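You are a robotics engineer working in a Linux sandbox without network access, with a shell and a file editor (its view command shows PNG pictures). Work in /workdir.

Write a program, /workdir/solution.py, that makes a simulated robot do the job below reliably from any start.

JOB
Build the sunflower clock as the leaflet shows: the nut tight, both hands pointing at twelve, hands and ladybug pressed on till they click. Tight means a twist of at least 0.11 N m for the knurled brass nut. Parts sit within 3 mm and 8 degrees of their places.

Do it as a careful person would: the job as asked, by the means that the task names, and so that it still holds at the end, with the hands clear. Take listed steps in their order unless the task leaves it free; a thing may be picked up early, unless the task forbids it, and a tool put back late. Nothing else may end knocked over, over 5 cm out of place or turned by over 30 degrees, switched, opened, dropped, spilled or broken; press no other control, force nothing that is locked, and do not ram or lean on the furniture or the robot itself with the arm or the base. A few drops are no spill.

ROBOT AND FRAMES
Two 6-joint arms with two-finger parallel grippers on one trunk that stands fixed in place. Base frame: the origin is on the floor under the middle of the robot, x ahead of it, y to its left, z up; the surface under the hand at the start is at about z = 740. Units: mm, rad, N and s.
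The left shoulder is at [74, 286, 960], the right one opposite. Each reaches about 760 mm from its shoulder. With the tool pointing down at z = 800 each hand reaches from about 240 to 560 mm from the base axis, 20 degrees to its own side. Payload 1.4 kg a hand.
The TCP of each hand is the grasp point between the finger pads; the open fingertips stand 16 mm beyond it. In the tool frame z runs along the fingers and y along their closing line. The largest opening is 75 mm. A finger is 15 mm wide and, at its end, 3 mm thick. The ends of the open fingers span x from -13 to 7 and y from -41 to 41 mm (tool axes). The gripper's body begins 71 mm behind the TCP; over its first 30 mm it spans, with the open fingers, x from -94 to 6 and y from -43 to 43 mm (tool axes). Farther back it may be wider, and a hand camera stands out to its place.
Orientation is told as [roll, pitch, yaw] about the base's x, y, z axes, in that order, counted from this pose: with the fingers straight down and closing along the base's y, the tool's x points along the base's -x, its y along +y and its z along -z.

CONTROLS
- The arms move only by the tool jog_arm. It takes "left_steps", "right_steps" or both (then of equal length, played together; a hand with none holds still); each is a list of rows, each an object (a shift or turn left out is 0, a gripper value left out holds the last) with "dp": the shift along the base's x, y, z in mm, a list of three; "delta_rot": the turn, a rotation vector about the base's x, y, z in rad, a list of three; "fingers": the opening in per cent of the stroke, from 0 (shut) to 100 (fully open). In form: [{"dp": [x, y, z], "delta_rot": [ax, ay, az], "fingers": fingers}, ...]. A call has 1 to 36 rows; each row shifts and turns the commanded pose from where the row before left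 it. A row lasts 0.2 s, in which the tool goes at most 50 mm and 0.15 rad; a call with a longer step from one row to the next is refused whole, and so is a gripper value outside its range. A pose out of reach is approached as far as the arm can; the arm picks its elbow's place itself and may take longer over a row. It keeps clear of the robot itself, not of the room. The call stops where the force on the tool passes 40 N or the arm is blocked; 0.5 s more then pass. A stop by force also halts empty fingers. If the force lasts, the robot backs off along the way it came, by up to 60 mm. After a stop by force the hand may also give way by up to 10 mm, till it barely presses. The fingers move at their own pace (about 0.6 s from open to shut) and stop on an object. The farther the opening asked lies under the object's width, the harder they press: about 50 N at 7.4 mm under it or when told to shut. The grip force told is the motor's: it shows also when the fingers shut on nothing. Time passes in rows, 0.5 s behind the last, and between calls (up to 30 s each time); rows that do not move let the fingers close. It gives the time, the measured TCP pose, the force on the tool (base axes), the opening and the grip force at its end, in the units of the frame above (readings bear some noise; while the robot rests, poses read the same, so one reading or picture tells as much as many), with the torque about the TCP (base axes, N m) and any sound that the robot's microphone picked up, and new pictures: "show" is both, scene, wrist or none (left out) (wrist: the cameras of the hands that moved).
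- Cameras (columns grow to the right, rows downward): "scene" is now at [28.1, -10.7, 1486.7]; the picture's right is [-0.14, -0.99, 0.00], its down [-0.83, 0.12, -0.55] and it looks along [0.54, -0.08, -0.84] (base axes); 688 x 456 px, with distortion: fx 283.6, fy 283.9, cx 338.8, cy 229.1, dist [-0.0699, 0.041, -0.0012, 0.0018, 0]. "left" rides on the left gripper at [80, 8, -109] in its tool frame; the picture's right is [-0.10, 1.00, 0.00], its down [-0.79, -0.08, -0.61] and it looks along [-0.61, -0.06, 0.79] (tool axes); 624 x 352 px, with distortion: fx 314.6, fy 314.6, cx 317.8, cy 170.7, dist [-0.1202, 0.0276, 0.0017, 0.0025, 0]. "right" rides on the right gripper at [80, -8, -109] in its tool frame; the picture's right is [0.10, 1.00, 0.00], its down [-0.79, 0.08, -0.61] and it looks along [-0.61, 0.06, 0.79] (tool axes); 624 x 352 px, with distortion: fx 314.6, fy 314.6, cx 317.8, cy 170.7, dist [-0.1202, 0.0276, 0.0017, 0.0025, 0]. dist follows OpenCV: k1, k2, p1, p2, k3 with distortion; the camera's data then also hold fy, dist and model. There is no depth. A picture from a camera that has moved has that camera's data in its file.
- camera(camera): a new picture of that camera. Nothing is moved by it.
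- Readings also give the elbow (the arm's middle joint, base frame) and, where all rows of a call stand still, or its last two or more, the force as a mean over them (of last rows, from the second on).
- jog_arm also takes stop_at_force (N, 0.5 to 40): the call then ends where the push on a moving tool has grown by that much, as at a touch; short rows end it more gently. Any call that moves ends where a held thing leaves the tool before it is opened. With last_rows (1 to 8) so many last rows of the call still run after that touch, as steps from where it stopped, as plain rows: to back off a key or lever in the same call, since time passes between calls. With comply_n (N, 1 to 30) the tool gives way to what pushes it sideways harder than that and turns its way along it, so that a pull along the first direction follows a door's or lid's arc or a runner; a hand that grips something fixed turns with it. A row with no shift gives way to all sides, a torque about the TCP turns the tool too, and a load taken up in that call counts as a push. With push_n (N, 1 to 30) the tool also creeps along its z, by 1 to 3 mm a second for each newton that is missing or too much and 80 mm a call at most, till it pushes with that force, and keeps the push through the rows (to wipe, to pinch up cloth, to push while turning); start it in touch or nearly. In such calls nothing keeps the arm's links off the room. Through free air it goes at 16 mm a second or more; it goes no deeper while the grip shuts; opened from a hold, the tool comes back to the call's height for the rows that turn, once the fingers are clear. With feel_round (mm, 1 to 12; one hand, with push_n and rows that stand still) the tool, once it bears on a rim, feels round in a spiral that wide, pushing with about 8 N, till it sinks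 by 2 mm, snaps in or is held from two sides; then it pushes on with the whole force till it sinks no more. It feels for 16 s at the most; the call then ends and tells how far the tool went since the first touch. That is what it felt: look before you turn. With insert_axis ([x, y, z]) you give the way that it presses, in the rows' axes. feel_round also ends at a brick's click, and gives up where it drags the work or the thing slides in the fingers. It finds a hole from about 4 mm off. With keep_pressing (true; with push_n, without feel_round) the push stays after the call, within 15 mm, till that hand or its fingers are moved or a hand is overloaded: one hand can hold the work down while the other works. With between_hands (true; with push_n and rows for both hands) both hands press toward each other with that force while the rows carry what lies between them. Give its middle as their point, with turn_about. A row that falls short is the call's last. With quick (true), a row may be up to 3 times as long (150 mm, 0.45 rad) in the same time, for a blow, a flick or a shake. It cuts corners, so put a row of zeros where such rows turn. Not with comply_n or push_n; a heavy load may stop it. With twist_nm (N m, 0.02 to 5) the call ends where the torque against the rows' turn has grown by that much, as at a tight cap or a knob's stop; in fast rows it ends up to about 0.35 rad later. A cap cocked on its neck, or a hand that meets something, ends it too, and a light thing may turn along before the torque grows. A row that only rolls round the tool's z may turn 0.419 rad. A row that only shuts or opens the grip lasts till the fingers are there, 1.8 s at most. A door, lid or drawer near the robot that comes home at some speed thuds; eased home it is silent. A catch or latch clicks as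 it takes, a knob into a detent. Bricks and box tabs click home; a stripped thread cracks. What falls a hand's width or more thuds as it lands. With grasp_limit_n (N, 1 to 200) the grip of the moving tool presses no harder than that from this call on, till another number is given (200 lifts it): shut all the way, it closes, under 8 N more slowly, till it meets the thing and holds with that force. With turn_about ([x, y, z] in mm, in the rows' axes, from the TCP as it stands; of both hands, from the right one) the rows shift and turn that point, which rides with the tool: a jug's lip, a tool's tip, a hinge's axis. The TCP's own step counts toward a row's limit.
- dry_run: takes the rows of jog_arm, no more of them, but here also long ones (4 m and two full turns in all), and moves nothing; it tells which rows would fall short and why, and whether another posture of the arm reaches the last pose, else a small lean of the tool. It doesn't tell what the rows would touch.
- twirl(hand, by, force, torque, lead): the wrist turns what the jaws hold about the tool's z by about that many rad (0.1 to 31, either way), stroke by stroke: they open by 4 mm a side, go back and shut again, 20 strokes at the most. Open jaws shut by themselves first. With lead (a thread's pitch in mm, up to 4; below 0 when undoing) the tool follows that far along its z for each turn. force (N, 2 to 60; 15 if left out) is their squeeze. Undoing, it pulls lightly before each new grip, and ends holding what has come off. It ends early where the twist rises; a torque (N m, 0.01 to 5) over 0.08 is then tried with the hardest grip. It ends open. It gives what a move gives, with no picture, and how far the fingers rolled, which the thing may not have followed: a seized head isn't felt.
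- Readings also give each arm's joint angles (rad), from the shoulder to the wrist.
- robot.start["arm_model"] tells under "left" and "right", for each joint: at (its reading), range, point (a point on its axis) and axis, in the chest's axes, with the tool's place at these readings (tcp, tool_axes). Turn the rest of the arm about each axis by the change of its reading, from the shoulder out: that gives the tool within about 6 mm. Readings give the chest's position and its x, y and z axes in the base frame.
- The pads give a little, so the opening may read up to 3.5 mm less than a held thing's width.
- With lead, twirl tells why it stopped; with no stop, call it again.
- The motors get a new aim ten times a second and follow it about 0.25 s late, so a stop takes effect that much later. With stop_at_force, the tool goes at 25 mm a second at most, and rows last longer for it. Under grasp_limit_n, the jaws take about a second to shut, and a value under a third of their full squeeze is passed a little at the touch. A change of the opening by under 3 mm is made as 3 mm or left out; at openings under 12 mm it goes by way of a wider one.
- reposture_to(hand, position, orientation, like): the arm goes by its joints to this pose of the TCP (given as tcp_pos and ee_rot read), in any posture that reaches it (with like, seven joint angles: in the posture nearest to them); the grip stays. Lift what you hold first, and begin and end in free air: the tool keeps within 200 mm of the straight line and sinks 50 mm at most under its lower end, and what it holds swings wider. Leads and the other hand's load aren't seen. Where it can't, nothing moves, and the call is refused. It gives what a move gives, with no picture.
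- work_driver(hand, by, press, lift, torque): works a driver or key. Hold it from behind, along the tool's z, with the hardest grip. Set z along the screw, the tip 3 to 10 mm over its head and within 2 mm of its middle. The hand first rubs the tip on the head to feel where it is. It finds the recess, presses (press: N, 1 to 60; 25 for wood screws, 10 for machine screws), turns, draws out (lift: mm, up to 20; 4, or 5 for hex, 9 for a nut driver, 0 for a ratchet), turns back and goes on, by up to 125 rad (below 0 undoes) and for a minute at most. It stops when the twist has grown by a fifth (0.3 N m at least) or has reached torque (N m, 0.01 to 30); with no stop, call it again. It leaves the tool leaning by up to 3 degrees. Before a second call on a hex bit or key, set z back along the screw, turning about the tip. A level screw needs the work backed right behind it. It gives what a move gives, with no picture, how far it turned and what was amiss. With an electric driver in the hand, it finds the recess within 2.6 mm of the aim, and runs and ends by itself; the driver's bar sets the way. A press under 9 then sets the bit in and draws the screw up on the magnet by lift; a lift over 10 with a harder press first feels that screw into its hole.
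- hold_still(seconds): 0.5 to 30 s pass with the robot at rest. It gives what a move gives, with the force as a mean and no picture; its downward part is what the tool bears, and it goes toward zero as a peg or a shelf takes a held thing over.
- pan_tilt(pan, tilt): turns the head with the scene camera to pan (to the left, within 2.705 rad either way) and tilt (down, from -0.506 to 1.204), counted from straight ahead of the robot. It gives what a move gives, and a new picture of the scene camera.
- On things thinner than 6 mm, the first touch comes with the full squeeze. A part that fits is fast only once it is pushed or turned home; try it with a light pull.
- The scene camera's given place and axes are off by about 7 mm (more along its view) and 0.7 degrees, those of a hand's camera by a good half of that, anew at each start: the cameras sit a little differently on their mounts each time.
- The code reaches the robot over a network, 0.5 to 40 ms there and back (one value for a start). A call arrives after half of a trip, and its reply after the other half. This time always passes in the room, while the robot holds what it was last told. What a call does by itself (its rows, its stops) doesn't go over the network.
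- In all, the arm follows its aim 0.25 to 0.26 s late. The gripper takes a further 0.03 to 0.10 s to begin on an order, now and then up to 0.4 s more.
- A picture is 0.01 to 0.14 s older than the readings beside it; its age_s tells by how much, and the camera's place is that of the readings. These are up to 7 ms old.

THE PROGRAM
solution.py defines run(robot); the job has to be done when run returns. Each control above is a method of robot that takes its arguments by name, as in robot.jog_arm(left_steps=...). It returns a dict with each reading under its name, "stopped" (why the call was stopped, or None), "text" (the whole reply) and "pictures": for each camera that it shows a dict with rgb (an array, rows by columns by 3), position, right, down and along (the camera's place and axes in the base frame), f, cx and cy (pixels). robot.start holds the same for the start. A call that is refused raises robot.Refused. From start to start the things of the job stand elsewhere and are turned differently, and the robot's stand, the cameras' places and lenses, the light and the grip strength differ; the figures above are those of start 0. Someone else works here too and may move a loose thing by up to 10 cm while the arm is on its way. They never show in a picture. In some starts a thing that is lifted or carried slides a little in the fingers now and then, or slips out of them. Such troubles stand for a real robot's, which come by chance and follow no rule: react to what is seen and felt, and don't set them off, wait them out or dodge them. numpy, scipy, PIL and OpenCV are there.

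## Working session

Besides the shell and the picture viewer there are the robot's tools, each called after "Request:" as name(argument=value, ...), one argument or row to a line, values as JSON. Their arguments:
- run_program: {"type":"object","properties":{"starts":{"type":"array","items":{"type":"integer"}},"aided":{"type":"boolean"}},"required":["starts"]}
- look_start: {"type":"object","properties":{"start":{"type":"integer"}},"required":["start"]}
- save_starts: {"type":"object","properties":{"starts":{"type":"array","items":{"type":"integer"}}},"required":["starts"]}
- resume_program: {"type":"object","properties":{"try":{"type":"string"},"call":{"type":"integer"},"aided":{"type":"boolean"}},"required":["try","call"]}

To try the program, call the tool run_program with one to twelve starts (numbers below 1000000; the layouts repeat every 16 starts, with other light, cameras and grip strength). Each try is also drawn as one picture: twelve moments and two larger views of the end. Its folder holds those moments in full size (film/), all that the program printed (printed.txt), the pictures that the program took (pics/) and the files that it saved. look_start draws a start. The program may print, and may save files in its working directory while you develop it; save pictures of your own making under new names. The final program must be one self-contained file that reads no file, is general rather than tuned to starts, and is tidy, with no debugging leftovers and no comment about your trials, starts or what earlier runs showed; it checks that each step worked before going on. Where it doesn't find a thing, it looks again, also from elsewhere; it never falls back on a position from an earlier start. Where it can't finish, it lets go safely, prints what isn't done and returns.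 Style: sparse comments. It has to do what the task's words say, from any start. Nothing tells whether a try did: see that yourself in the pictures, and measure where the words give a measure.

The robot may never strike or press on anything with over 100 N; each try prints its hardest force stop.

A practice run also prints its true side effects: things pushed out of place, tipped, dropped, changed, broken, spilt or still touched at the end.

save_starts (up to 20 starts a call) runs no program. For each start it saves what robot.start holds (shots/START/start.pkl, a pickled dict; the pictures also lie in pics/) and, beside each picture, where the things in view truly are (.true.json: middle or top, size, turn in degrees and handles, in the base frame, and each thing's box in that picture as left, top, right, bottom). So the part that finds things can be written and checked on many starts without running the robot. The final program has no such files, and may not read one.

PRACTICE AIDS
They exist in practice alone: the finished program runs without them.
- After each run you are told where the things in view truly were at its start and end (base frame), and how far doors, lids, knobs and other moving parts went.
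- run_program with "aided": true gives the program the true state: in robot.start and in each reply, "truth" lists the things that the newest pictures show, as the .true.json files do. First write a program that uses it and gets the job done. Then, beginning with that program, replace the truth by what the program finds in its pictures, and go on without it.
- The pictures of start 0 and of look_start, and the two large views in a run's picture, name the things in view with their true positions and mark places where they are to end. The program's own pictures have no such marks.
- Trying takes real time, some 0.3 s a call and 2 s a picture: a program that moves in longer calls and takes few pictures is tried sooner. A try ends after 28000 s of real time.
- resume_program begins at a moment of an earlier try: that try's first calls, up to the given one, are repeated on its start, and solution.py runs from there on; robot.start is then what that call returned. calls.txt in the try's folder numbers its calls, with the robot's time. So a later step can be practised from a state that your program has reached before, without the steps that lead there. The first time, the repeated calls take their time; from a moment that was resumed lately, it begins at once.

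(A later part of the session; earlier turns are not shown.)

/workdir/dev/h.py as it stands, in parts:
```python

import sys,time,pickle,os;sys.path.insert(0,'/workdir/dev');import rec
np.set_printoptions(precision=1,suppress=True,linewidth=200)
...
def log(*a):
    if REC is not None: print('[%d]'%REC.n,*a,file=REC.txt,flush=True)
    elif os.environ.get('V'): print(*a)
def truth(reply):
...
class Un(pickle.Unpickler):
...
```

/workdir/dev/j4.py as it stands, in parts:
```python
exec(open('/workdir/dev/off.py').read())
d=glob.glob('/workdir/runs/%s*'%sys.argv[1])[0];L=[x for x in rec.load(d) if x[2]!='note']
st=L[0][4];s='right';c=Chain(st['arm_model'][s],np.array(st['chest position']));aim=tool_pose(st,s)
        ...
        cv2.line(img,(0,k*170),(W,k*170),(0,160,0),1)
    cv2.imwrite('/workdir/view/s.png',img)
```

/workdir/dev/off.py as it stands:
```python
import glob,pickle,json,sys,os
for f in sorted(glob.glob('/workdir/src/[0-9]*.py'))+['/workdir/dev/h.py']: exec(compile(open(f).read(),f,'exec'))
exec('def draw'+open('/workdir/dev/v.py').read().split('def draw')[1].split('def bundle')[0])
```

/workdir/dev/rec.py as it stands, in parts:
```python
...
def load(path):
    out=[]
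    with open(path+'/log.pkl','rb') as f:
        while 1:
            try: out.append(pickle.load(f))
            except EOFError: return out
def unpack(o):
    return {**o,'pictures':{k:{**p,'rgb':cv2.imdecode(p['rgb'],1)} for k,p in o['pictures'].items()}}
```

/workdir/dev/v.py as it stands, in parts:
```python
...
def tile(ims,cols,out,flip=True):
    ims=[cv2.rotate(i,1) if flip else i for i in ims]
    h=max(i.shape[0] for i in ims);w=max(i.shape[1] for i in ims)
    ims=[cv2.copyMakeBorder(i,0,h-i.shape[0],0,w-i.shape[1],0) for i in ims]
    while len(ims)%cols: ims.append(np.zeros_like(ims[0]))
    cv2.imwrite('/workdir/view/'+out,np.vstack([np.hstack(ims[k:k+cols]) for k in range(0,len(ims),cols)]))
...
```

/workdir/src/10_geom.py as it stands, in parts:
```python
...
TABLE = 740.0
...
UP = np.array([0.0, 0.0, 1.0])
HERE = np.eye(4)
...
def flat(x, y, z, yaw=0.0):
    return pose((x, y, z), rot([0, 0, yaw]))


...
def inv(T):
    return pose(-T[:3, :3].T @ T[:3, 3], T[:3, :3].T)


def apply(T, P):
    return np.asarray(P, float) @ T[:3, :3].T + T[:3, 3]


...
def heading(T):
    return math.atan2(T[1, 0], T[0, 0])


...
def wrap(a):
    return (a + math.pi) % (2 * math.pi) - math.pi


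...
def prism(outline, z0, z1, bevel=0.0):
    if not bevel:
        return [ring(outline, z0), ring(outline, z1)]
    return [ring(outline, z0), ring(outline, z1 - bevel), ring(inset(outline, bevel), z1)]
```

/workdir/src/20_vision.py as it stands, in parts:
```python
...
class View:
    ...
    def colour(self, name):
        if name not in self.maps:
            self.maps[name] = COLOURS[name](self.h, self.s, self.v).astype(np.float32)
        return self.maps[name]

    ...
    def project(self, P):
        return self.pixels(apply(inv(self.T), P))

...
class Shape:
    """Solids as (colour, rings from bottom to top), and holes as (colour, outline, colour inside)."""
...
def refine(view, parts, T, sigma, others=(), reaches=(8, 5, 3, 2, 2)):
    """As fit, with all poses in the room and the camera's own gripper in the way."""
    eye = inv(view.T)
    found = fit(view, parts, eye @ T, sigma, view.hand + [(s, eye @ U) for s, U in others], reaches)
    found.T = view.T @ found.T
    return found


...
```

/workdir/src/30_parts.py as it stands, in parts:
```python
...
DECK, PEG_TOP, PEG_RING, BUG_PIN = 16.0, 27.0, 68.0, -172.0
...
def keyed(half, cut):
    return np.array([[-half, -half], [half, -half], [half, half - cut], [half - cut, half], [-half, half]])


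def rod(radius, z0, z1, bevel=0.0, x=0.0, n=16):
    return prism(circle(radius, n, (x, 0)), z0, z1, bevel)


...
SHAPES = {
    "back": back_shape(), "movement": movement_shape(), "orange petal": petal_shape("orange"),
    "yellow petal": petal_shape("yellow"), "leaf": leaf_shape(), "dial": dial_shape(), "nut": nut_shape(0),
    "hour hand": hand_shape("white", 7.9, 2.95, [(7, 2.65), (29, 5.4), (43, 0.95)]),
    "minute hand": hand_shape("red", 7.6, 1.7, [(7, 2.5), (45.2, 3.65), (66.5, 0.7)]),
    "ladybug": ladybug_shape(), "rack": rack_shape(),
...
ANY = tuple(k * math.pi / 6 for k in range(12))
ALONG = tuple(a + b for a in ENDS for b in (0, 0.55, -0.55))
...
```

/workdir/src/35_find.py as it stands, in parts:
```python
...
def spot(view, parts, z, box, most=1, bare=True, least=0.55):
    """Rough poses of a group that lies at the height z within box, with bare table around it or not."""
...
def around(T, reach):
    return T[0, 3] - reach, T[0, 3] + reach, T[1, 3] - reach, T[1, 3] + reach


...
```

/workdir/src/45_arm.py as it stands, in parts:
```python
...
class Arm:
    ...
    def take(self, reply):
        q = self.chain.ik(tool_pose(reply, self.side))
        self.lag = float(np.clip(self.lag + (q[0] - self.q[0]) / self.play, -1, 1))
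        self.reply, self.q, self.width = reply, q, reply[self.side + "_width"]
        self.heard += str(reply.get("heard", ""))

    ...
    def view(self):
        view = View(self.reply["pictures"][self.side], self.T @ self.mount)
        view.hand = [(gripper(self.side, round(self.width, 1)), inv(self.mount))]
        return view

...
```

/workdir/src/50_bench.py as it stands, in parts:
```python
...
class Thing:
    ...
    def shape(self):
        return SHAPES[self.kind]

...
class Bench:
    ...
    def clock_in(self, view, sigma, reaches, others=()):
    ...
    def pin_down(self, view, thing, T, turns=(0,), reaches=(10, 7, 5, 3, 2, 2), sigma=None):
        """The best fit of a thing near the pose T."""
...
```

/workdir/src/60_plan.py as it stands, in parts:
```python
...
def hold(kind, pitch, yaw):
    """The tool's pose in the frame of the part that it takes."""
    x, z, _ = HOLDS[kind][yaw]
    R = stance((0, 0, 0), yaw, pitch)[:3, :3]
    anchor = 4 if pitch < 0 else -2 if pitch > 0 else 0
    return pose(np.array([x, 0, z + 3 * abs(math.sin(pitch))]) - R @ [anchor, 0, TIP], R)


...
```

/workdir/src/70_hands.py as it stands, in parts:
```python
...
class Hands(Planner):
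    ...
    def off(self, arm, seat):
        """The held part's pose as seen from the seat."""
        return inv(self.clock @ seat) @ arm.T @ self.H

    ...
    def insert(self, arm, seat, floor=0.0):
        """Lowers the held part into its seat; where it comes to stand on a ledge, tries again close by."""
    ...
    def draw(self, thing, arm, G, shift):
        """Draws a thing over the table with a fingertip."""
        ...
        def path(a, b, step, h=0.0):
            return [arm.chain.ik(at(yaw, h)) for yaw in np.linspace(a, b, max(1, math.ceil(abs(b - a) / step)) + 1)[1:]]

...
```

```bash
cd /workdir && cat runs/021_start10/log.txt | cut -c1-200; python dev/sh.py 21 0 1 1 >/dev/null 2>&1; cat dev/rec.py; cat dev/v.py
```

```text
[3] survey {'movement': 0, 'orange petal': 0, 'yellow petal': 0, 'leaf': 0, 'dial': 0, 'ladybug': 0} [('dia', array([ 660., -450.])), ('lad', array([ 636., -231.]))]
[4]    clock 0.88 477 [-11.4  -3.2   0.7   0.9  -1.1   0.9]
[4]  cal [-11.4  -3.2   0.7   0.9  -1.1   0.9] [     0.2      3.5     -6.7     24.       9.3     10.3 -16160.3  -7429.       4.4]
[5]    clock 0.93 428 [-0.2  0.1  0.7  0.1 -0.1 -0. ]
[5]  cal [-0.2  0.1  0.7  0.1 -0.1 -0. ] [    -0.1      2.4     -3.5     23.2      9.1      5.  -16909.7  -7788.1      9.1]
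[6]    clock 0.82 341 [-0.1  0.9  0.5 -0.1 -0.1 -0.1]
[6]  cal [-0.1  0.9  0.5 -0.1 -0.1 -0.1] [    -0.9      2.4     -2.7     22.4      8.1      4.7 -16938.4  -7599.       8.3]
[6] PLAN movement [ 653.2 -132.5] ('right', -0.63, 3.14) seat [0. 0.] via [ 370. -260.]
[7]    movement 0.26 0.26 0.26 0.27 32 [  1.1   1.3  -0.   -0.   -0.1 -90.3]
[7]    orange petal 0.99 53 [-6.  -0.1 -0.8 -0.  -0.1 -2.2]
[7]    movement 0.42 0.41 0.34 0.42 48 [ -2.9   6.1   0.1   0.1  -0.  -91.3]
[7] TROUBLE the movement isn't where it was
import pickle,time,cv2,numpy as np
class Rec:
    def __init__(s,r):
        s._r=r;s.start=r.start;s.Refused=r.Refused;s.f=open('log.pkl','wb');s.tag='';s.n=0;s.extra=None;s.save('start',{},r.start)
    def save(s,name,kw,o):
        o=dict(o);o['pictures']={k:{**p,'rgb':cv2.imencode('.png',p['rgb'],[16,1])[1]} for k,p in o.get('pictures',{}).items()}
        pickle.dump((s.n,s.tag,name,kw,o),s.f);s.f.flush()
    def note(s,what,x): pickle.dump((s.n,s.tag,'note',what,x),s.f)
    def __getattr__(s,name):
        fn=getattr(s._r,name)
        def call(**kw):
            o=fn(**kw);s.n+=1;s.save(name,kw,o);return o
        return call
def load(path):
    out=[]
    with open(path+'/log.pkl','rb') as f:
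        while 1:
            try: out.append(pickle.load(f))
            except EOFError: return out
def unpack(o):
    return {**o,'pictures':{k:{**p,'rgb':cv2.imdecode(p['rgb'],1)} for k,p in o['pictures'].items()}}
import glob,pickle,json,sys,os
for f in sorted(glob.glob('/workdir/src/[0-9]*.py')): exec(compile(open(f).read(),f,'exec'))
np.set_printoptions(precision=2,suppress=True,linewidth=170)
def draw(view,things,others=(),sc=2,im=None,col=(255,0,255)):
    if im is None: im=cv2.resize(view.raw[:,:,::-1],None,fx=sc,fy=sc,interpolation=cv2.INTER_CUBIC)
    for i,(s,T) in enumerate(things):
        rest=[t for j,t in enumerate(things) if j!=i]+list(others)
        idx=outline(view,s,T,rest)[0]
        for u in view.pixels(apply(T,s.points[idx])):
            cv2.circle(im,tuple((((u+.5)*sc-.5)*16).astype(int)),14,col,-1,cv2.LINE_AA,4)
    return im
def tile(ims,cols,out,flip=True):
    ims=[cv2.rotate(i,1) if flip else i for i in ims]
    h=max(i.shape[0] for i in ims);w=max(i.shape[1] for i in ims)
    ims=[cv2.copyMakeBorder(i,0,h-i.shape[0],0,w-i.shape[1],0) for i in ims]
    while len(ims)%cols: ims.append(np.zeros_like(ims[0]))
    cv2.imwrite('/workdir/view/'+out,np.vstack([np.hstack(ims[k:k+cols]) for k in range(0,len(ims),cols)]))
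def toolT(o,h): return pose(o[h+'_tcp_pos'],Rotation.from_euler('xyz',o[h+'_ee_rot']).as_matrix()@DOWN)
def topview(view,z,x0,x1,y0,y1,ppm=6,F=np.eye(4)):
    xs=np.arange(x0,x1,1/ppm);ys=np.arange(y1,y0,-1/ppm)
    P=np.stack(np.broadcast_arrays(xs[None],ys[:,None],z),-1)
    uv=view.project(apply(F,P)).astype(np.float32)
    im=cv2.remap(view.raw[:,:,::-1],uv[...,0],uv[...,1],cv2.INTER_CUBIC)
    for x in range(int(np.ceil(x0/10))*10,int(x1),10):
        cv2.line(im,(int((x-x0)*ppm),0),(int((x-x0)*ppm),im.shape[0]),(255,255,0) if x else (255,0,255),1); cv2.putText(im,str(x),(int((x-x0)*ppm)+1,12),0,.4,(255,0,0),1)
    for y in range(int(np.ceil(y0/10))*10,int(y1),10):
        cv2.line(im,(0,int((y1-y)*ppm)),(im.shape[1],int((y1-y)*ppm)),(255,255,0) if y else (255,0,255),1); cv2.putText(im,str(y),(1,int((y1-y)*ppm)-2),0,.4,(255,0,0),1)
    return im
def bundle(fn,p,free,views,Ts,sig=None,others=None,reaches=(8,5,3,2,2),shared=None,psig=3.0,step=2.0,verbose=True):
    """Ts: object pose in each camera. shared: None -> each pose free; else one common correction (sigma list)."""
    p=dict(p);p0=dict(p);Ts=[T.copy() for T in Ts];T0=[T.copy() for T in Ts]
    mk=lambda q:(lambda r:Shape(*r,step=step) if isinstance(r,tuple) else Shape(r,step=step))(fn(q))
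    sig=np.array([20,20,20,.1,.1,.1] if sig is None else sig)
    n=len(views);nf=len(free)
    for reach in reaches:
        S=mk(p);D=[]
        for k in free:
            q=dict(p);q[k]+=0.02;S2=mk(q);e=S.edge
            D.append((S2.a[e]+(S2.b-S2.a)[e]*S.t-S.points)/0.02)
        rows=[]
        N=nf+6*n+6
        for i,(v,T) in enumerate(zip(views,Ts)):
            idx,nr,inn,out,w=outline(v,S,T,others[i] if others else [])
            if len(idx)<4: continue
            P=S.points[idx];uv=v.pixels(apply(T,P));off,st=edges_near(v,uv,nr,inn,out,reach)
            here=(uv*nr).sum(1);J=np.zeros((len(P),N))
            for j in range(nf): J[:,j]=((v.pixels(apply(T,P+.01*D[j][idx]))*nr).sum(1)-here)/.01
            for j,d in enumerate(np.diag([1e-2]*3+[1e-4]*3)):
                J[:,nf+6*i+j]=J[:,N-6+j]=((v.pixels(apply(T@twist(d),P))*nr).sum(1)-here)/d.sum()
            rows.append((J,off,w*st))
        J,r,w0=(np.concatenate(x) for x in zip(*rows))
        firm=np.r_[np.full(nf,1/psig**2),np.tile(1/sig**2,n),1/np.array(shared if shared is not None else [1e-6]*6)**2]
        cur=np.r_[[p[k]-p0[k] for k in free],np.concatenate([untwist(inv(a)@b) for a,b in zip(T0,Ts)]),np.zeros(6)]
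        x=np.zeros(N)
        for sc in np.maximum(.5,reach*np.array([.6,.4,.25,.2,.2])):
            m=r-J@x;w=w0/(1+(m/sc)**2)**2/max(1,sc)**2
            H=J.T@(J*w[:,None])+np.diag(firm)
            x=np.linalg.solve(H,J.T@(w*r)-firm*cur)
        for j,k in enumerate(free): p[k]+=x[j]
        Ts=[T@twist(x[nf+6*i:nf+6*i+6]+x[-6:]) for i,T in enumerate(Ts)]
        T0=[T@twist(x[-6:]) for T in T0]
    m=r-J@x;sd=np.sqrt(np.diag(np.linalg.inv(H)))
    if verbose:
        print('inliers %.2f rms %.2f'%((w0*(abs(m)<1)).sum()/w0.sum(),np.sqrt(np.average(m[abs(m)<1]**2,weights=w0[abs(m)<1]))))
        print('  '.join('%s=%.2f(%.2f)'%(k,p[k],sd[j]) for j,k in enumerate(free)))
    return p,Ts,mk(p)
def bundle2(fn,p,free,views,Ts,group,keys,sig,reaches=(8,5,3,2,2),psig=3.0,step=2.0,others=None,freef=False):
    """fn(p,key)->solids. Ts: pose per group (camera frame)."""
    p=dict(p);p0=dict(p);Ts=[T.copy() for T in Ts];T0=[T.copy() for T in Ts]
    mk=lambda q,key:(lambda r:Shape(*r,step=step) if isinstance(r,tuple) else Shape(r,step=step))(fn(q,key))
    sig=np.array(sig,float);n=len(Ts);nf=len(free);N=nf+6*n+1
    for reach in reaches:
        SS={}
        for key in set(keys):
            S=mk(p,key);D=[]
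            for k in free:
                q=dict(p);q[k]+=0.02;S2=mk(q,key);e=S.edge
                D.append((S2.a[e]+(S2.b-S2.a)[e]*S.t-S.points)/0.02)
            SS[key]=S,D
        rows=[]
        for m,(v,i,key) in enumerate(zip(views,group,keys)):
            S,D=SS[key];T=Ts[i]
            idx,nr,inn,out,w=outline(v,S,T,others[m] if others else [])
            if len(idx)<4: continue
            P=S.points[idx];uv=v.pixels(apply(T,P));off,st=edges_near(v,uv,nr,inn,out,reach)
            here=(uv*nr).sum(1);J=np.zeros((len(P),N))
            for j in range(nf): J[:,j]=((v.pixels(apply(T,P+.01*D[j][idx]))*nr).sum(1)-here)/.01
            for j,d in enumerate(np.diag([1e-2]*3+[1e-4]*3)):
                J[:,nf+6*i+j]=((v.pixels(apply(T@twist(d),P))*nr).sum(1)-here)/d.sum()
            J[:,-1]=((uv-v.K[:2,2])*nr).sum(1)
            rows.append((J,off,w*st))
        J,r,w0=(np.concatenate(x) for x in zip(*rows))
        firm=np.r_[np.full(nf,1/psig**2),np.tile(1/sig**2,n),1 if freef else 1e16]
        cur=np.r_[[p[k]-p0[k] for k in free],np.concatenate([untwist(inv(a)@b) for a,b in zip(T0,Ts)]),0]
        x=np.zeros(N)
        for sc in np.maximum(.5,reach*np.array([.6,.4,.25,.2,.2])):
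            m=r-J@x;w=w0/(1+(m/sc)**2)**2/max(1,sc)**2
            H=J.T@(J*w[:,None])+np.diag(firm)
            x=np.linalg.solve(H,J.T@(w*r)-firm*cur)
        for j,k in enumerate(free): p[k]+=x[j]
        Ts=[T@twist(x[nf+6*i:nf+6*i+6]) for i,T in enumerate(Ts)]
        for v in views: v.K[0,0]*=1+x[-1];v.K[1,1]*=1+x[-1]
    m=r-J@x;sd=np.sqrt(np.diag(np.linalg.inv(H)))
    print('inliers %.2f rms %.2f'%((w0*(abs(m)<1)).sum()/w0.sum(),np.sqrt(np.average(m[abs(m)<1]**2,weights=w0[abs(m)<1]))),'f',views[0].K[0,0],sd[-1]*314)
    print(', '.join('%s=%.2f(%.2f)'%(k,p[k],sd[j]) for j,k in enumerate(free)))
    return p,Ts,{k:mk(p,k) for k in set(keys)}
def mount(h):
    s=1 if h=='left' else -1
    R=np.array([[-.097*s,-.788,-.608],[.9953,-.077*s,-.0595*s],[0,-.611,.7917]]);u,_,vt=np.linalg.svd(R)
    return pose([80,8*s,-109],u@vt)
DEG=np.array([1,1,1,57.3,57.3,57.3])
def calib_mount(start,h):
    v=View(start['pictures'][h]);S=gripper(h,75.0)
    f=fit(v,[(S,np.eye(4))],inv(mount(h)),[6,4,6,.005,.005,.005],[],reaches=(30,25,15,10,8,5,3,2))
    return inv(f.T)
def getview(o,h,M):
    v=View(o['pictures'][h],toolT(o,h)@M);v.hand=[(gripper(h,round(o[h+'_width'],1)),inv(M))];v.o=o;v.side=h
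    return v
def plot(series,title='',size=(520,400)):
    im=np.full((size[1],size[0],3),255,np.uint8)
    X=np.concatenate([np.ravel(s[0]) for s in series]);Y=np.concatenate([np.ravel(s[1]) for s in series])
    x0,x1,y0,y1=X.min(),X.max()+1e-9,Y.min(),Y.max()+1e-9
    px=lambda x,y:(int(55+(x-x0)/(x1-x0)*(size[0]-65)),int(size[1]-25-(y-y0)/(y1-y0)*(size[1]-45)))
    def ticks(a,b):
        s=10**np.floor(np.log10((b-a)/3));s*=1 if (b-a)/s<9 else 2 if (b-a)/s<18 else 5
        return np.arange(np.ceil(a/s),b/s)*s
    for x in ticks(x0,x1): cv2.line(im,px(x,y0),px(x,y1),(220,220,220));cv2.putText(im,'%.3g'%x,(px(x,y0)[0]-12,size[1]-8),0,.38,(0,0,0))
    for y in ticks(y0,y1): cv2.line(im,px(x0,y),px(x1,y),(220,220,220));cv2.putText(im,'%.3g'%y,(2,px(x0,y)[1]+4),0,.38,(0,0,0))
    for s,c in zip(series,[(200,0,0),(0,0,220),(0,150,0),(0,0,0),(200,0,200),(0,160,200)]*5):
        P=[px(x,y) for x,y in zip(*s[:2])]
        if len(s)<3: cv2.polylines(im,[np.array(P)],False,c,1,cv2.LINE_AA)
        for q in P: cv2.circle(im,q,2,c,-1)
    cv2.putText(im,title,(60,14),0,.5,(0,0,0));return im
```

```bash
cd /workdir && cat > dev/pk.py <<'E'
# pk.py folder calls [cols] [scale] [gamma]
import sys,glob;sys.path.insert(0,'/workdir/dev');import rec,cv2,numpy as np
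d=glob.glob('/workdir/runs/'+sys.argv[1]+'*')[0];L=rec.load(d)
spec=sys.argv[2];cols=int(sys.argv[3]) if len(sys.argv)>3 else 3;sc=float(sys.argv[4]) if len(sys.argv)>4 else 1;g=float(sys.argv[5]) if len(sys.argv)>5 else 1
want=set()
for s in spec.split(','):
    a=list(map(int,s.split(':')));want|=set(range(a[0],a[1]+1,*a[2:])) if len(a)>1 else {a[0]}
ims=[]
for n,tag,name,kw,o in L:
    if name=='note' or n not in want: continue
    for k,p in rec.unpack(o)['pictures'].items():
        im=(255*(p['rgb'][:,:,::-1]/255.)**g).astype(np.uint8)
        if k!='scene': im=cv2.rotate(im,1)
        im=cv2.resize(im,None,fx=sc,fy=sc,interpolation=cv2.INTER_CUBIC if sc>1 else cv2.INTER_AREA)
        cv2.putText(im,'%d %s'%(n,k[0]),(4,16),0,.55,(0,255,255),2);ims.append(im)
h=max(i.shape[0] for i in ims);w=max(i.shape[1] for i in ims)
ims=[cv2.copyMakeBorder(i,0,h-i.shape[0],0,w-i.shape[1],0) for i in ims]
while len(ims)%cols: ims.append(np.zeros_like(ims[0]))
cv2.imwrite('/workdir/view/s.png',np.vstack([np.hstack(ims[k:k+cols]) for k in range(0,len(ims),cols)]))
E
python dev/pk.py 021_start10 3,7 2 1.3 0.7
```

```text
(no output)
```

View /workdir/view/s.png

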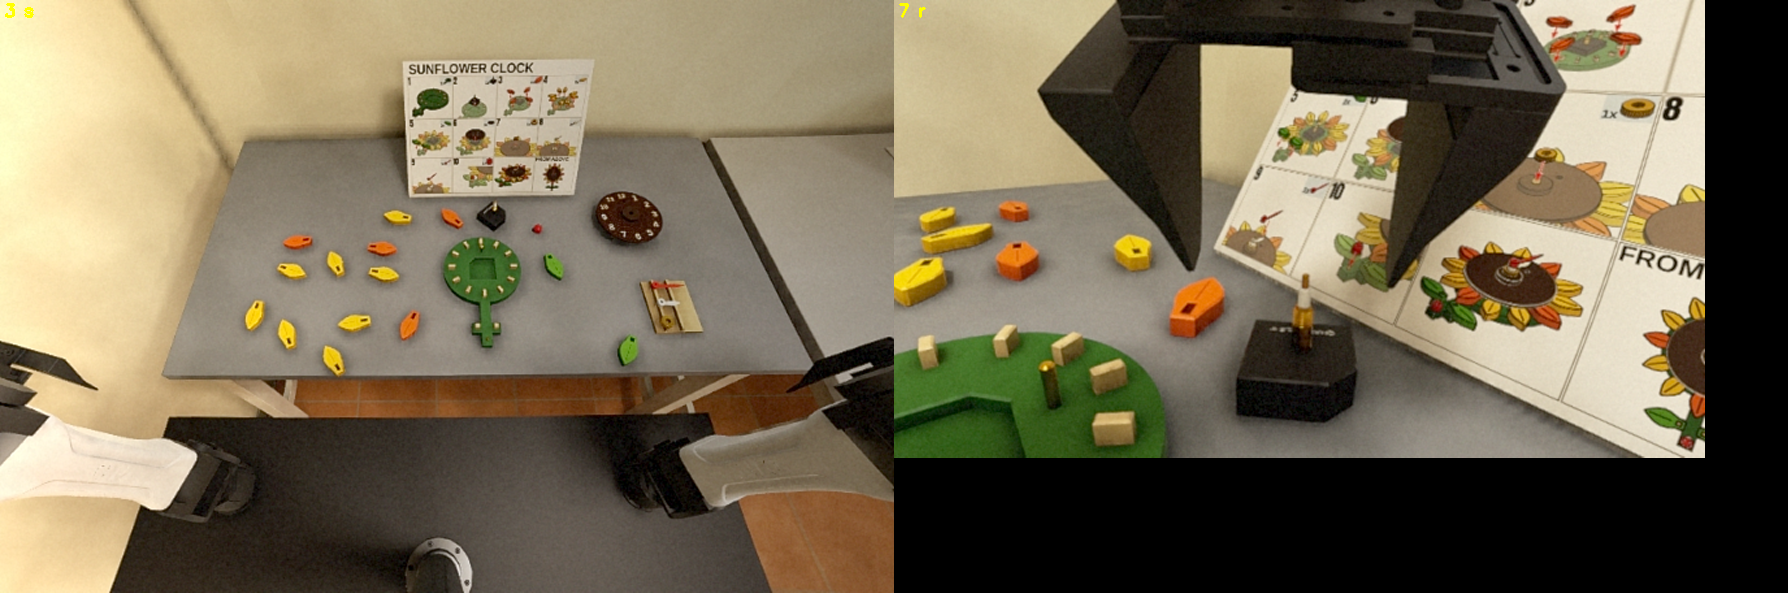

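```bash
cd /workdir && cat > dev/ld.py <<'E'
exec(open('/workdir/dev/off.py').read())
def load(name):
    global LOG,FOLDER
    FOLDER=glob.glob('/workdir/runs/'+name+'*')[0];LOG=rec.load(FOLDER)
def state(n):
    "job as at the last snapshot at or before call n, arms at call n"
    import io
    k,o=[(k,o) for k,t,name,kw,o in LOG if name=='note' and kw=='job' and k<=n][-1]
    J=Un(io.BytesIO(o)).load()
    for m,t,name,kw,o in LOG:
        if name!='note' and k<=m<=n:
            r=rec.unpack(o) if m==n else o
            for a in J.arms:
                if not hasattr(a,'heard'): a.heard=''
                a.take(r)
    return J
def arm_of(J): return [a for a in J.arms if a.side in a.reply['pictures']][0]
E
cat > dev/t20.py <<'E'
exec(open('/workdir/dev/ld.py').read())
load('021_start10');J=state(7);a=arm_of(J);v=a.view()
t=[t for t in J.loose if t.kind=='movement'][0]
print(t.T[:3,3],heading(t.T)*57.3)
print([(T[:3,3],heading(T)*57.3) for k,T in truth(LOG[0][4]) if k=='movement'])
e=inv(v.T);ims=[draw(v,[(t.shape,e@t.T)],v.hand)]
for T in spot(v,[(t.shape,HERE)],TABLE,around(t.T,115),2):
    print('spot',T[:3,3],heading(T)*57.3);ims.append(draw(v,[(t.shape,e@T)],v.hand))
f=J.pin_down(v,t,t.T,ANY[::3]);ims.append(draw(v,[(t.shape,e@f.T)],v.hand));print(f.T[:3,3],heading(f.T)*57.3)
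tile([i[100:500,450:850] for i in ims],4,'s.png')
E
V=1 python dev/t20.py
```

```text
[ 653.2 -132.5  740. ] -135.0099482724032
[(array([ 663., -135.,  740.]), -135.0099442880214)]
spot [ 650.8 -142.4  740. ] -45.00332307308525
   movement 0.42 0.41 0.34 0.42 48 [ -2.9   6.1   0.1   0.1  -0.  -91.3]
[ 659.6 -134.7  740.1] 133.73374674971836
```

View /workdir/view/s.png

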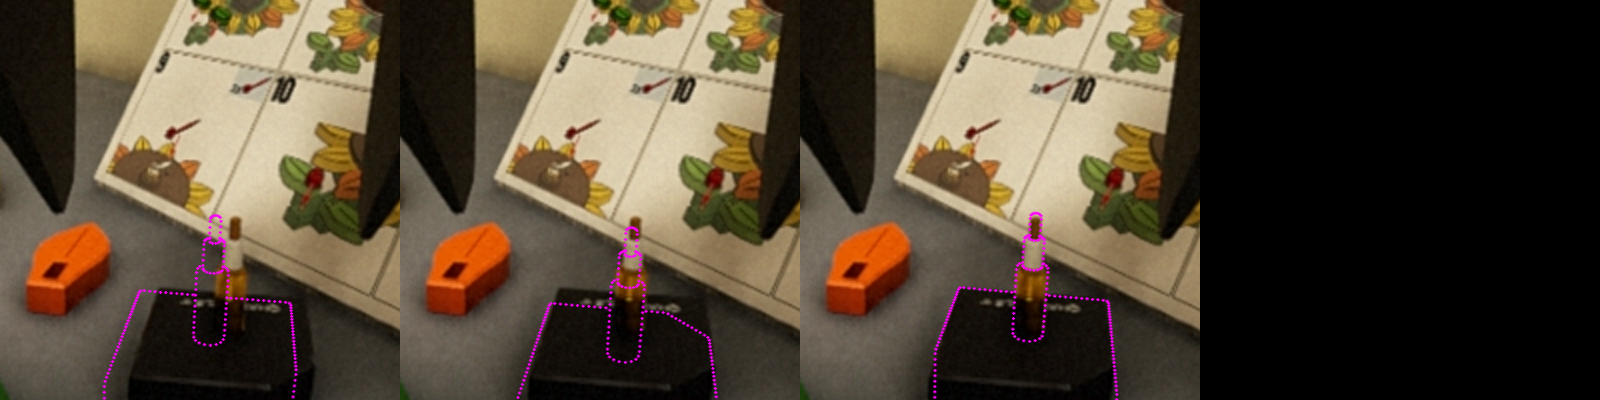

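```bash
cd /workdir && cat > dev/t20.py <<'E'
exec(open('/workdir/dev/ld.py').read())
load('021_start10');J=state(7);a=arm_of(J);v=a.view()
R=lambda im:cv2.rotate(im,1)
raw=R(v.raw);vv=R(v.v)
for x,y in((150,260),(240,330),(400,330),(470,330),(200,170),(380,290),(300,290),(330,150),(420,250),(280,120)): print(x,y,raw[y,x],vv[y,x].round(2))
ims=[np.dstack([(R(v.colour(c))*255).astype(np.uint8)]*3) for c in('black','table','white','pin')]
tile(ims,2,'s.png',False)
E
V=1 python dev/t20.py
```

```text
150 260 [110 117  93] 0.9
240 330 [70 67 56] 0.54
400 330 [109 102  92] 0.86
470 330 [115 108  95] 0.88
200 170 [12 11  4] 0.14
380 290 [59 57 46] 0.45
300 290 [17 13  6] 0.15
330 150 [196 188 161] 1.5
420 250 [179 159 123] 1.37
280 120 [220 207 171] 1.65
```

View /workdir/view/s.png

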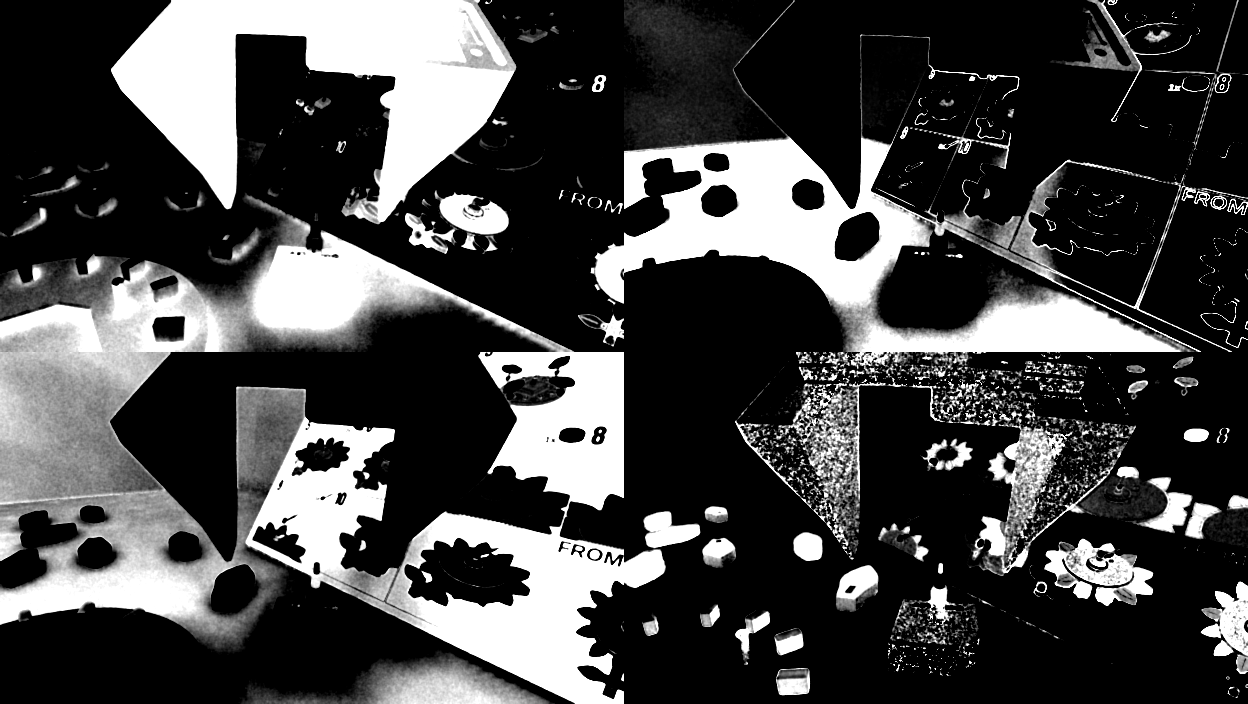

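```bash
cd /workdir && cat > dev/t21.py <<'E'
exec(open('/workdir/dev/ld.py').read())
load('028');ims=[]
for n,kind in((341,'nut'),(342,'nut'),(343,'nut'),(344,'nut'),(492,'ladybug'),(493,'ladybug'),(494,'ladybug'),(505,'ladybug')):
    J=state(n);a=arm_of(J);v=a.view()
    G=hold(kind,0,0) if kind=='nut' else hold(kind,-.35,ALONG[5])
    T=a.T@inv(G)
    u=v.project(T[:3,3]+UP*5)
    sc=5;im=cv2.resize((255*(v.raw[:,:,::-1]/255.)**.7).astype(np.uint8),None,fx=sc,fy=sc,interpolation=cv2.INTER_CUBIC)
    x,y=(u*sc).astype(int)
    if n==505: x,y=(v.project(apply(J.clock,(BUG_PIN,0,24)))*sc).astype(int)
    ims.append(im[max(0,y-200):y+200,x-200:x+200])
tile(ims,4,'s.png')
for n,t,name,kw,o in LOG:
    if name!='note' and 408<=n<=427:
        print(n,len(kw.get('right_steps',[])),'%.3f'%sum(r.get('delta_rot',[0,0,0])[2] for r in kw.get('right_steps',[])),o['right_ee_rot'],o['right_moment'],o['right_contact_force'],o['right_width'],o['right_grip_force'],o['t'],[k for k in o if 'mean' in k])
print([o['text'] for n,t,name,kw,o in LOG if name!='note' and n==425][0])
print([(n,o['t']) for n,t,name,kw,o in LOG if name!='note' and n in(321,337,428,462,488,506)])
E
V=1 python dev/t21.py
```

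```text
408 36 4.183 [0.021, 0.016, 2.731] [0.01, 0.02, -0.02] [0.5, 0.6, 0.8] 42.3 0.1 797.7 []
409 2 0.004 [0.016, 0.007, 2.735] [-0.04, 0.03, -0.04] [-0.9, -0.5, 0.8] 42.3 0.0 798.8 []
410 1 0.000 [0.014, 0.012, 2.735] [-0.08, 0.04, -0.01] [0.4, -0.9, 2.8] 24.1 59.6 799.7 ['left_mean force', 'right_mean force']
411 31 -4.199 [-0.008, 0.016, 1.117] [0.04, -0.07, -0.02] [0.4, 0.4, 0.3] 24.1 59.3 803.7 []
412 6 -0.157 [-0.014, 0.01, 0.977] [0.03, 0.03, 0.04] [-0.6, -0.7, 9.1] 24.1 59.0 805.4 ['left_mean force', 'right_mean force']
413 6 -0.140 [-0.018, 0.009, 0.841] [0.1, 0.07, 0.1] [-1.9, -1.2, 8.3] 24.1 59.1 807.2 ['left_mean force', 'right_mean force']
414 6 -0.136 [-0.016, 0.011, 0.705] [-0.02, -0.03, 0.01] [-0.7, -0.3, 8.0] 24.1 59.3 808.9 ['left_mean force', 'right_mean force']
415 6 -0.136 [-0.019, 0.003, 0.574] [0.05, 0.08, 0.07] [1.0, 1.8, 7.2] 24.1 58.9 810.6 ['left_mean force', 'right_mean force']
416 6 -0.131 [-0.019, 0.0, 0.445] [-0.06, 0.09, 0.07] [1.1, 1.7, 7.2] 24.1 58.4 812.4 ['left_mean force', 'right_mean force']
417 14 -1.883 [0.008, -0.018, -1.452] [-0.08, 0.17, 0.08] [0.6, 1.1, 2.0] 24.1 59.3 817.7 []
418 2 0.017 [0.004, -0.014, -1.448] [-0.03, -0.05, -0.06] [-1.8, -0.4, 1.2] 24.1 59.4 818.7 []
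419 1 0.000 [0.004, -0.014, -1.448] [0.04, 0.01, -0.06] [-2.1, -0.5, 0.2] 42.3 0.0 819.6 ['left_mean force', 'right_mean force']
420 36 4.177 [0.026, 0.018, 2.735] [0.0, 0.02, 0.04] [0.3, 0.0, -0.1] 42.3 0.0 827.3 []
421 2 -0.004 [0.012, 0.009, 2.731] [0.01, 0.0, 0.01] [-0.3, 0.4, 0.9] 42.3 0.0 828.4 []
422 2 -0.002 [0.01, 0.019, 2.73] [0.0, 0.07, 0.02] [3.2, 1.8, -0.7] 42.3 0.0 829.4 []
423 1 0.000 [0.009, 0.016, 2.734] [-0.09, 0.01, -0.01] [0.1, 0.9, 0.1] 24.1 59.2 830.3 ['left_mean force', 'right_mean force']
424 32 -4.196 [0.002, 0.019, 2.255] [0.12, -0.1, -0.06] [0.9, 2.1, 2.6] 24.1 59.2 832.1 []
425 6 -0.164 [0.005, 0.016, 2.135] [0.0, 0.13, 0.25] [0.6, -1.2, 7.8] 24.1 58.9 833.8 ['left_mean force', 'right_mean force']
426 3 0.045 [0.0, 0.019, 2.142] [-0.01, 0.02, 0.07] [1.0, 0.8, -0.4] 24.1 58.6 834.9 []
427 1 0.000 [0.003, 0.021, 2.141] [-0.01, -0.03, 0.01] [1.7, -0.4, -0.7] 32.2 0.0 836.2 ['left_mean force', 'right_mean force']
t: 833.8
left_tcp_pos: [141.8, 529.7, 949.5]
left_ee_rot: [-0.018, -0.052, 1.294]
left_contact_force: [0.2, -0.4, -0.3]
left_mean force: [-0.04, -0.16, -0.03]
left_moment: [0.03, 0.02, -0.01]
left_width: 49.3
left_grip_force: 0.0
left_joint angles: [-1.248, 0.017, 0.0, 1.92, 1.15, 1.555, 0.045]
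left_elbow: [68.0, 323.0, 1223.9]
right_tcp_pos: [427.8, -46.1, 804.1]
right_ee_rot: [0.005, 0.016, 2.135]
right_contact_force: [0.6, -1.2, 7.8]
right_mean force: [0.21, -0.59, 8.69]
right_moment: [0.0, 0.13, 0.25]
right_width: 24.1
right_grip_force: 58.9
right_joint angles: [0.707, 0.845, 0.0, 1.339, 0.965, 1.585, -1.426]
right_elbow: [224.9, -159.1, 1135.1]
right joints allow a turn about the tool's z of: [3.491, -0.524]
chest position: [0.0, -0.0, 960.0]
chest axes: [[1.0, 0.0, 0.0001], [0.0, 1.0, 0.0], [-0.0001, 0.0, 1.0]]
head pan, tilt: [0.002, 1.052]
[(337, 588.9), (428, 837.5), (462, 880.9), (488, 914.1), (506, 947.9)]
```

View /workdir/view/s.png

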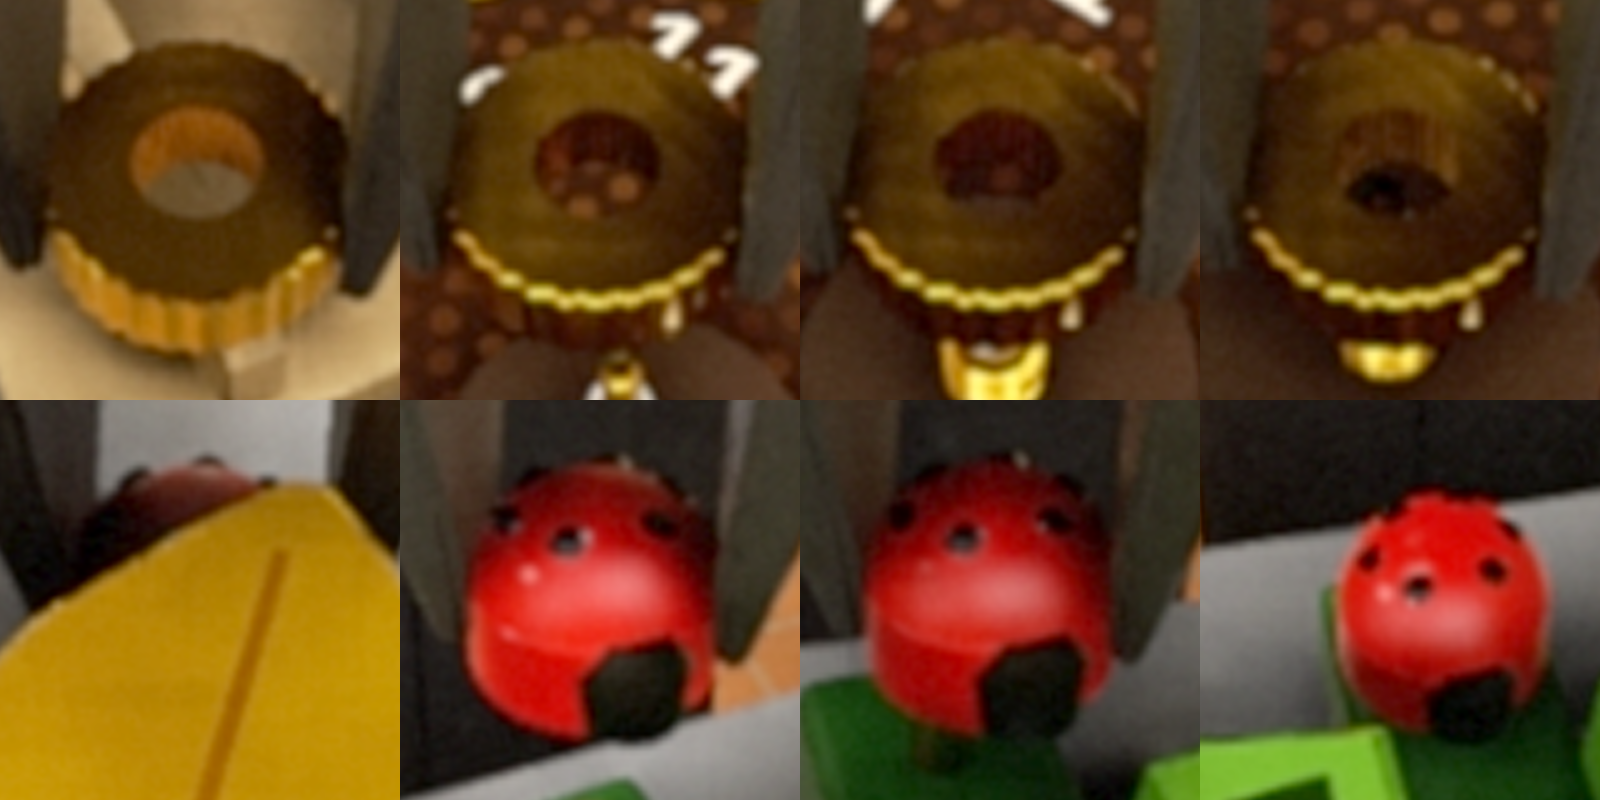

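```bash
cd /workdir && cat > dev/t22.py <<'E'
exec(open('/workdir/dev/ld.py').read())
parts={'box':Shape([("black", prism(keyed(28.2, 14.1), 0, 22, 1))]),'thread':Shape([("pin", rod(5.05, 22, 46.9, 0.8))]),'white':Shape([("white", rod(3.2, 46.9, 56.4, 0.4))]),'pin':Shape([("pin", rod(1.7, 56.4, 64.6, 0.6, n=10))])}
for run in sys.argv[1:]:
  load(run)
  calls=[int(l[1:l.index(']')]) for l in open(FOLDER+'/log.txt') if '   clock' in l and float(l.split()[2])>.6 and int(l.split()[3])>200]
  for n in calls[::3]:
    try: J=state(n)
    except IndexError: continue
    if len(J.built)<2: continue
    a=arm_of(J);v=a.view();J.built=[b for b in J.built if b[0] is not SHAPES['movement']]
    c=J.clock_in(v,[6,6,4,.03,.03,.03],(16,12,8,5,3,2,2),[(SHAPES['movement'],J.clock@flat(0,0,8))])
    if c is None: continue
    out=[]
    for k,s in list(parts.items())+[('dial',SHAPES['dial'])]:
        z=31 if k=='dial' else 8
        if k=='dial' and J.open['dial']: continue
        oth=[(q,c@flat(0,0,8)) for q in parts.values() if q is not s]+[(q,c@T) for q,T in J.built if q is not s]
        f=refine(v,[(s,HERE)],c@flat(0,0,z),[.2,.2,4,.001,.001,.001],oth,(6,4,3,2,2));E=inv(c)@f.T
        out.append('%s %.2f/%d %.1f'%(k,f.share,f.count,E[2,3]-z))
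    print(n,'%.0f'%(wrap(heading(a.T)-heading(c))*57.3),' | '.join(out))
E
python dev/t22.py 021_start4 028
```

```text
21 180 box 0.26/18 -0.4 | thread 0.50/7 -1.2 | white 1.00/8 -0.6 | pin 0.78/5 -1.0
46 -90 box 0.84/18 0.5 | thread 0.72/19 0.5 | white 0.22/2 0.1 | pin 0.66/7 0.6
56 80 box 0.90/39 0.6 | thread 0.75/15 1.0 | white 0.61/6 0.3 | pin 0.50/4 0.8
64 -180 box 0.36/9 2.0 | thread 0.66/15 1.0 | white 0.28/3 0.2 | pin 0.23/1 0.5
78 89 box 0.76/22 -0.0 | thread 0.98/22 0.5 | white 0.12/1 -0.2 | pin 0.22/2 0.4
87 90 box 0.54/11 -0.4 | thread 0.87/20 0.6 | white 0.00/0 0.0 | pin 0.00/0 0.0
97 90 box 0.75/17 -0.2 | thread 0.72/17 0.5 | white 0.00/0 -0.2 | pin 0.00/0 0.0
108 30 box 0.00/0 0.0 | thread 0.00/0 0.0 | white 0.00/0 0.0 | pin 0.00/0 0.0
118 30 box 0.00/0 0.0 | thread 0.00/0 0.0 | white 0.00/0 0.0 | pin 0.00/0 0.0
126 31 box 0.00/0 0.0 | thread 0.00/0 0.0 | white 0.00/0 0.0 | pin 0.00/0 0.0
141 -120 box 0.00/0 0.0 | thread 0.00/0 0.0 | white 0.00/0 0.0 | pin 0.00/0 0.0
195 -121 box 0.00/0 -0.1 | thread 0.63/14 0.3 | white 0.14/1 -0.2 | pin 0.42/2 0.5
269 119 box 0.00/0 0.0 | thread 0.00/0 0.0 | white 0.00/0 0.0 | pin 0.00/0 0.0
337 -120 box 0.00/0 0.0 | thread 0.10/0 -0.0 | white 1.00/8 -0.8 | pin 0.46/3 -1.2 | dial 0.84/112 0.1
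344 -148 box 0.00/0 0.0 | thread 0.17/0 0.0 | white 0.00/0 0.0 | pin 0.00/0 0.0 | dial 0.87/105 0.1
366 -28 box 0.00/0 0.0 | thread 0.17/0 -1.9 | white 0.38/3 0.2 | pin 0.37/2 0.2 | dial 0.86/103 0.1
385 -28 box 0.00/0 0.0 | thread 0.00/0 0.0 | white 0.46/3 3.6 | pin 0.43/3 -0.3 | dial 0.57/68 -0.2
408 -27 box 0.00/0 0.0 | thread 0.00/0 -0.0 | white 0.94/8 -0.5 | pin 0.53/3 0.2 | dial 0.51/61 -0.2
434 -180 box 0.00/0 0.0 | thread 0.00/0 0.0 | white 0.76/6 0.5 | pin 0.08/0 0.2 | dial 0.85/102 0.1
462 -180 box 0.00/0 0.0 | thread 0.00/0 0.0 | white 0.00/0 0.0 | pin 0.70/4 -0.1 | dial 0.87/112 0.0
474 178 box 0.00/0 0.0 | thread 0.00/0 0.0 | white 0.00/0 0.0 | pin 0.00/0 0.0 | dial 0.87/104 0.0
```

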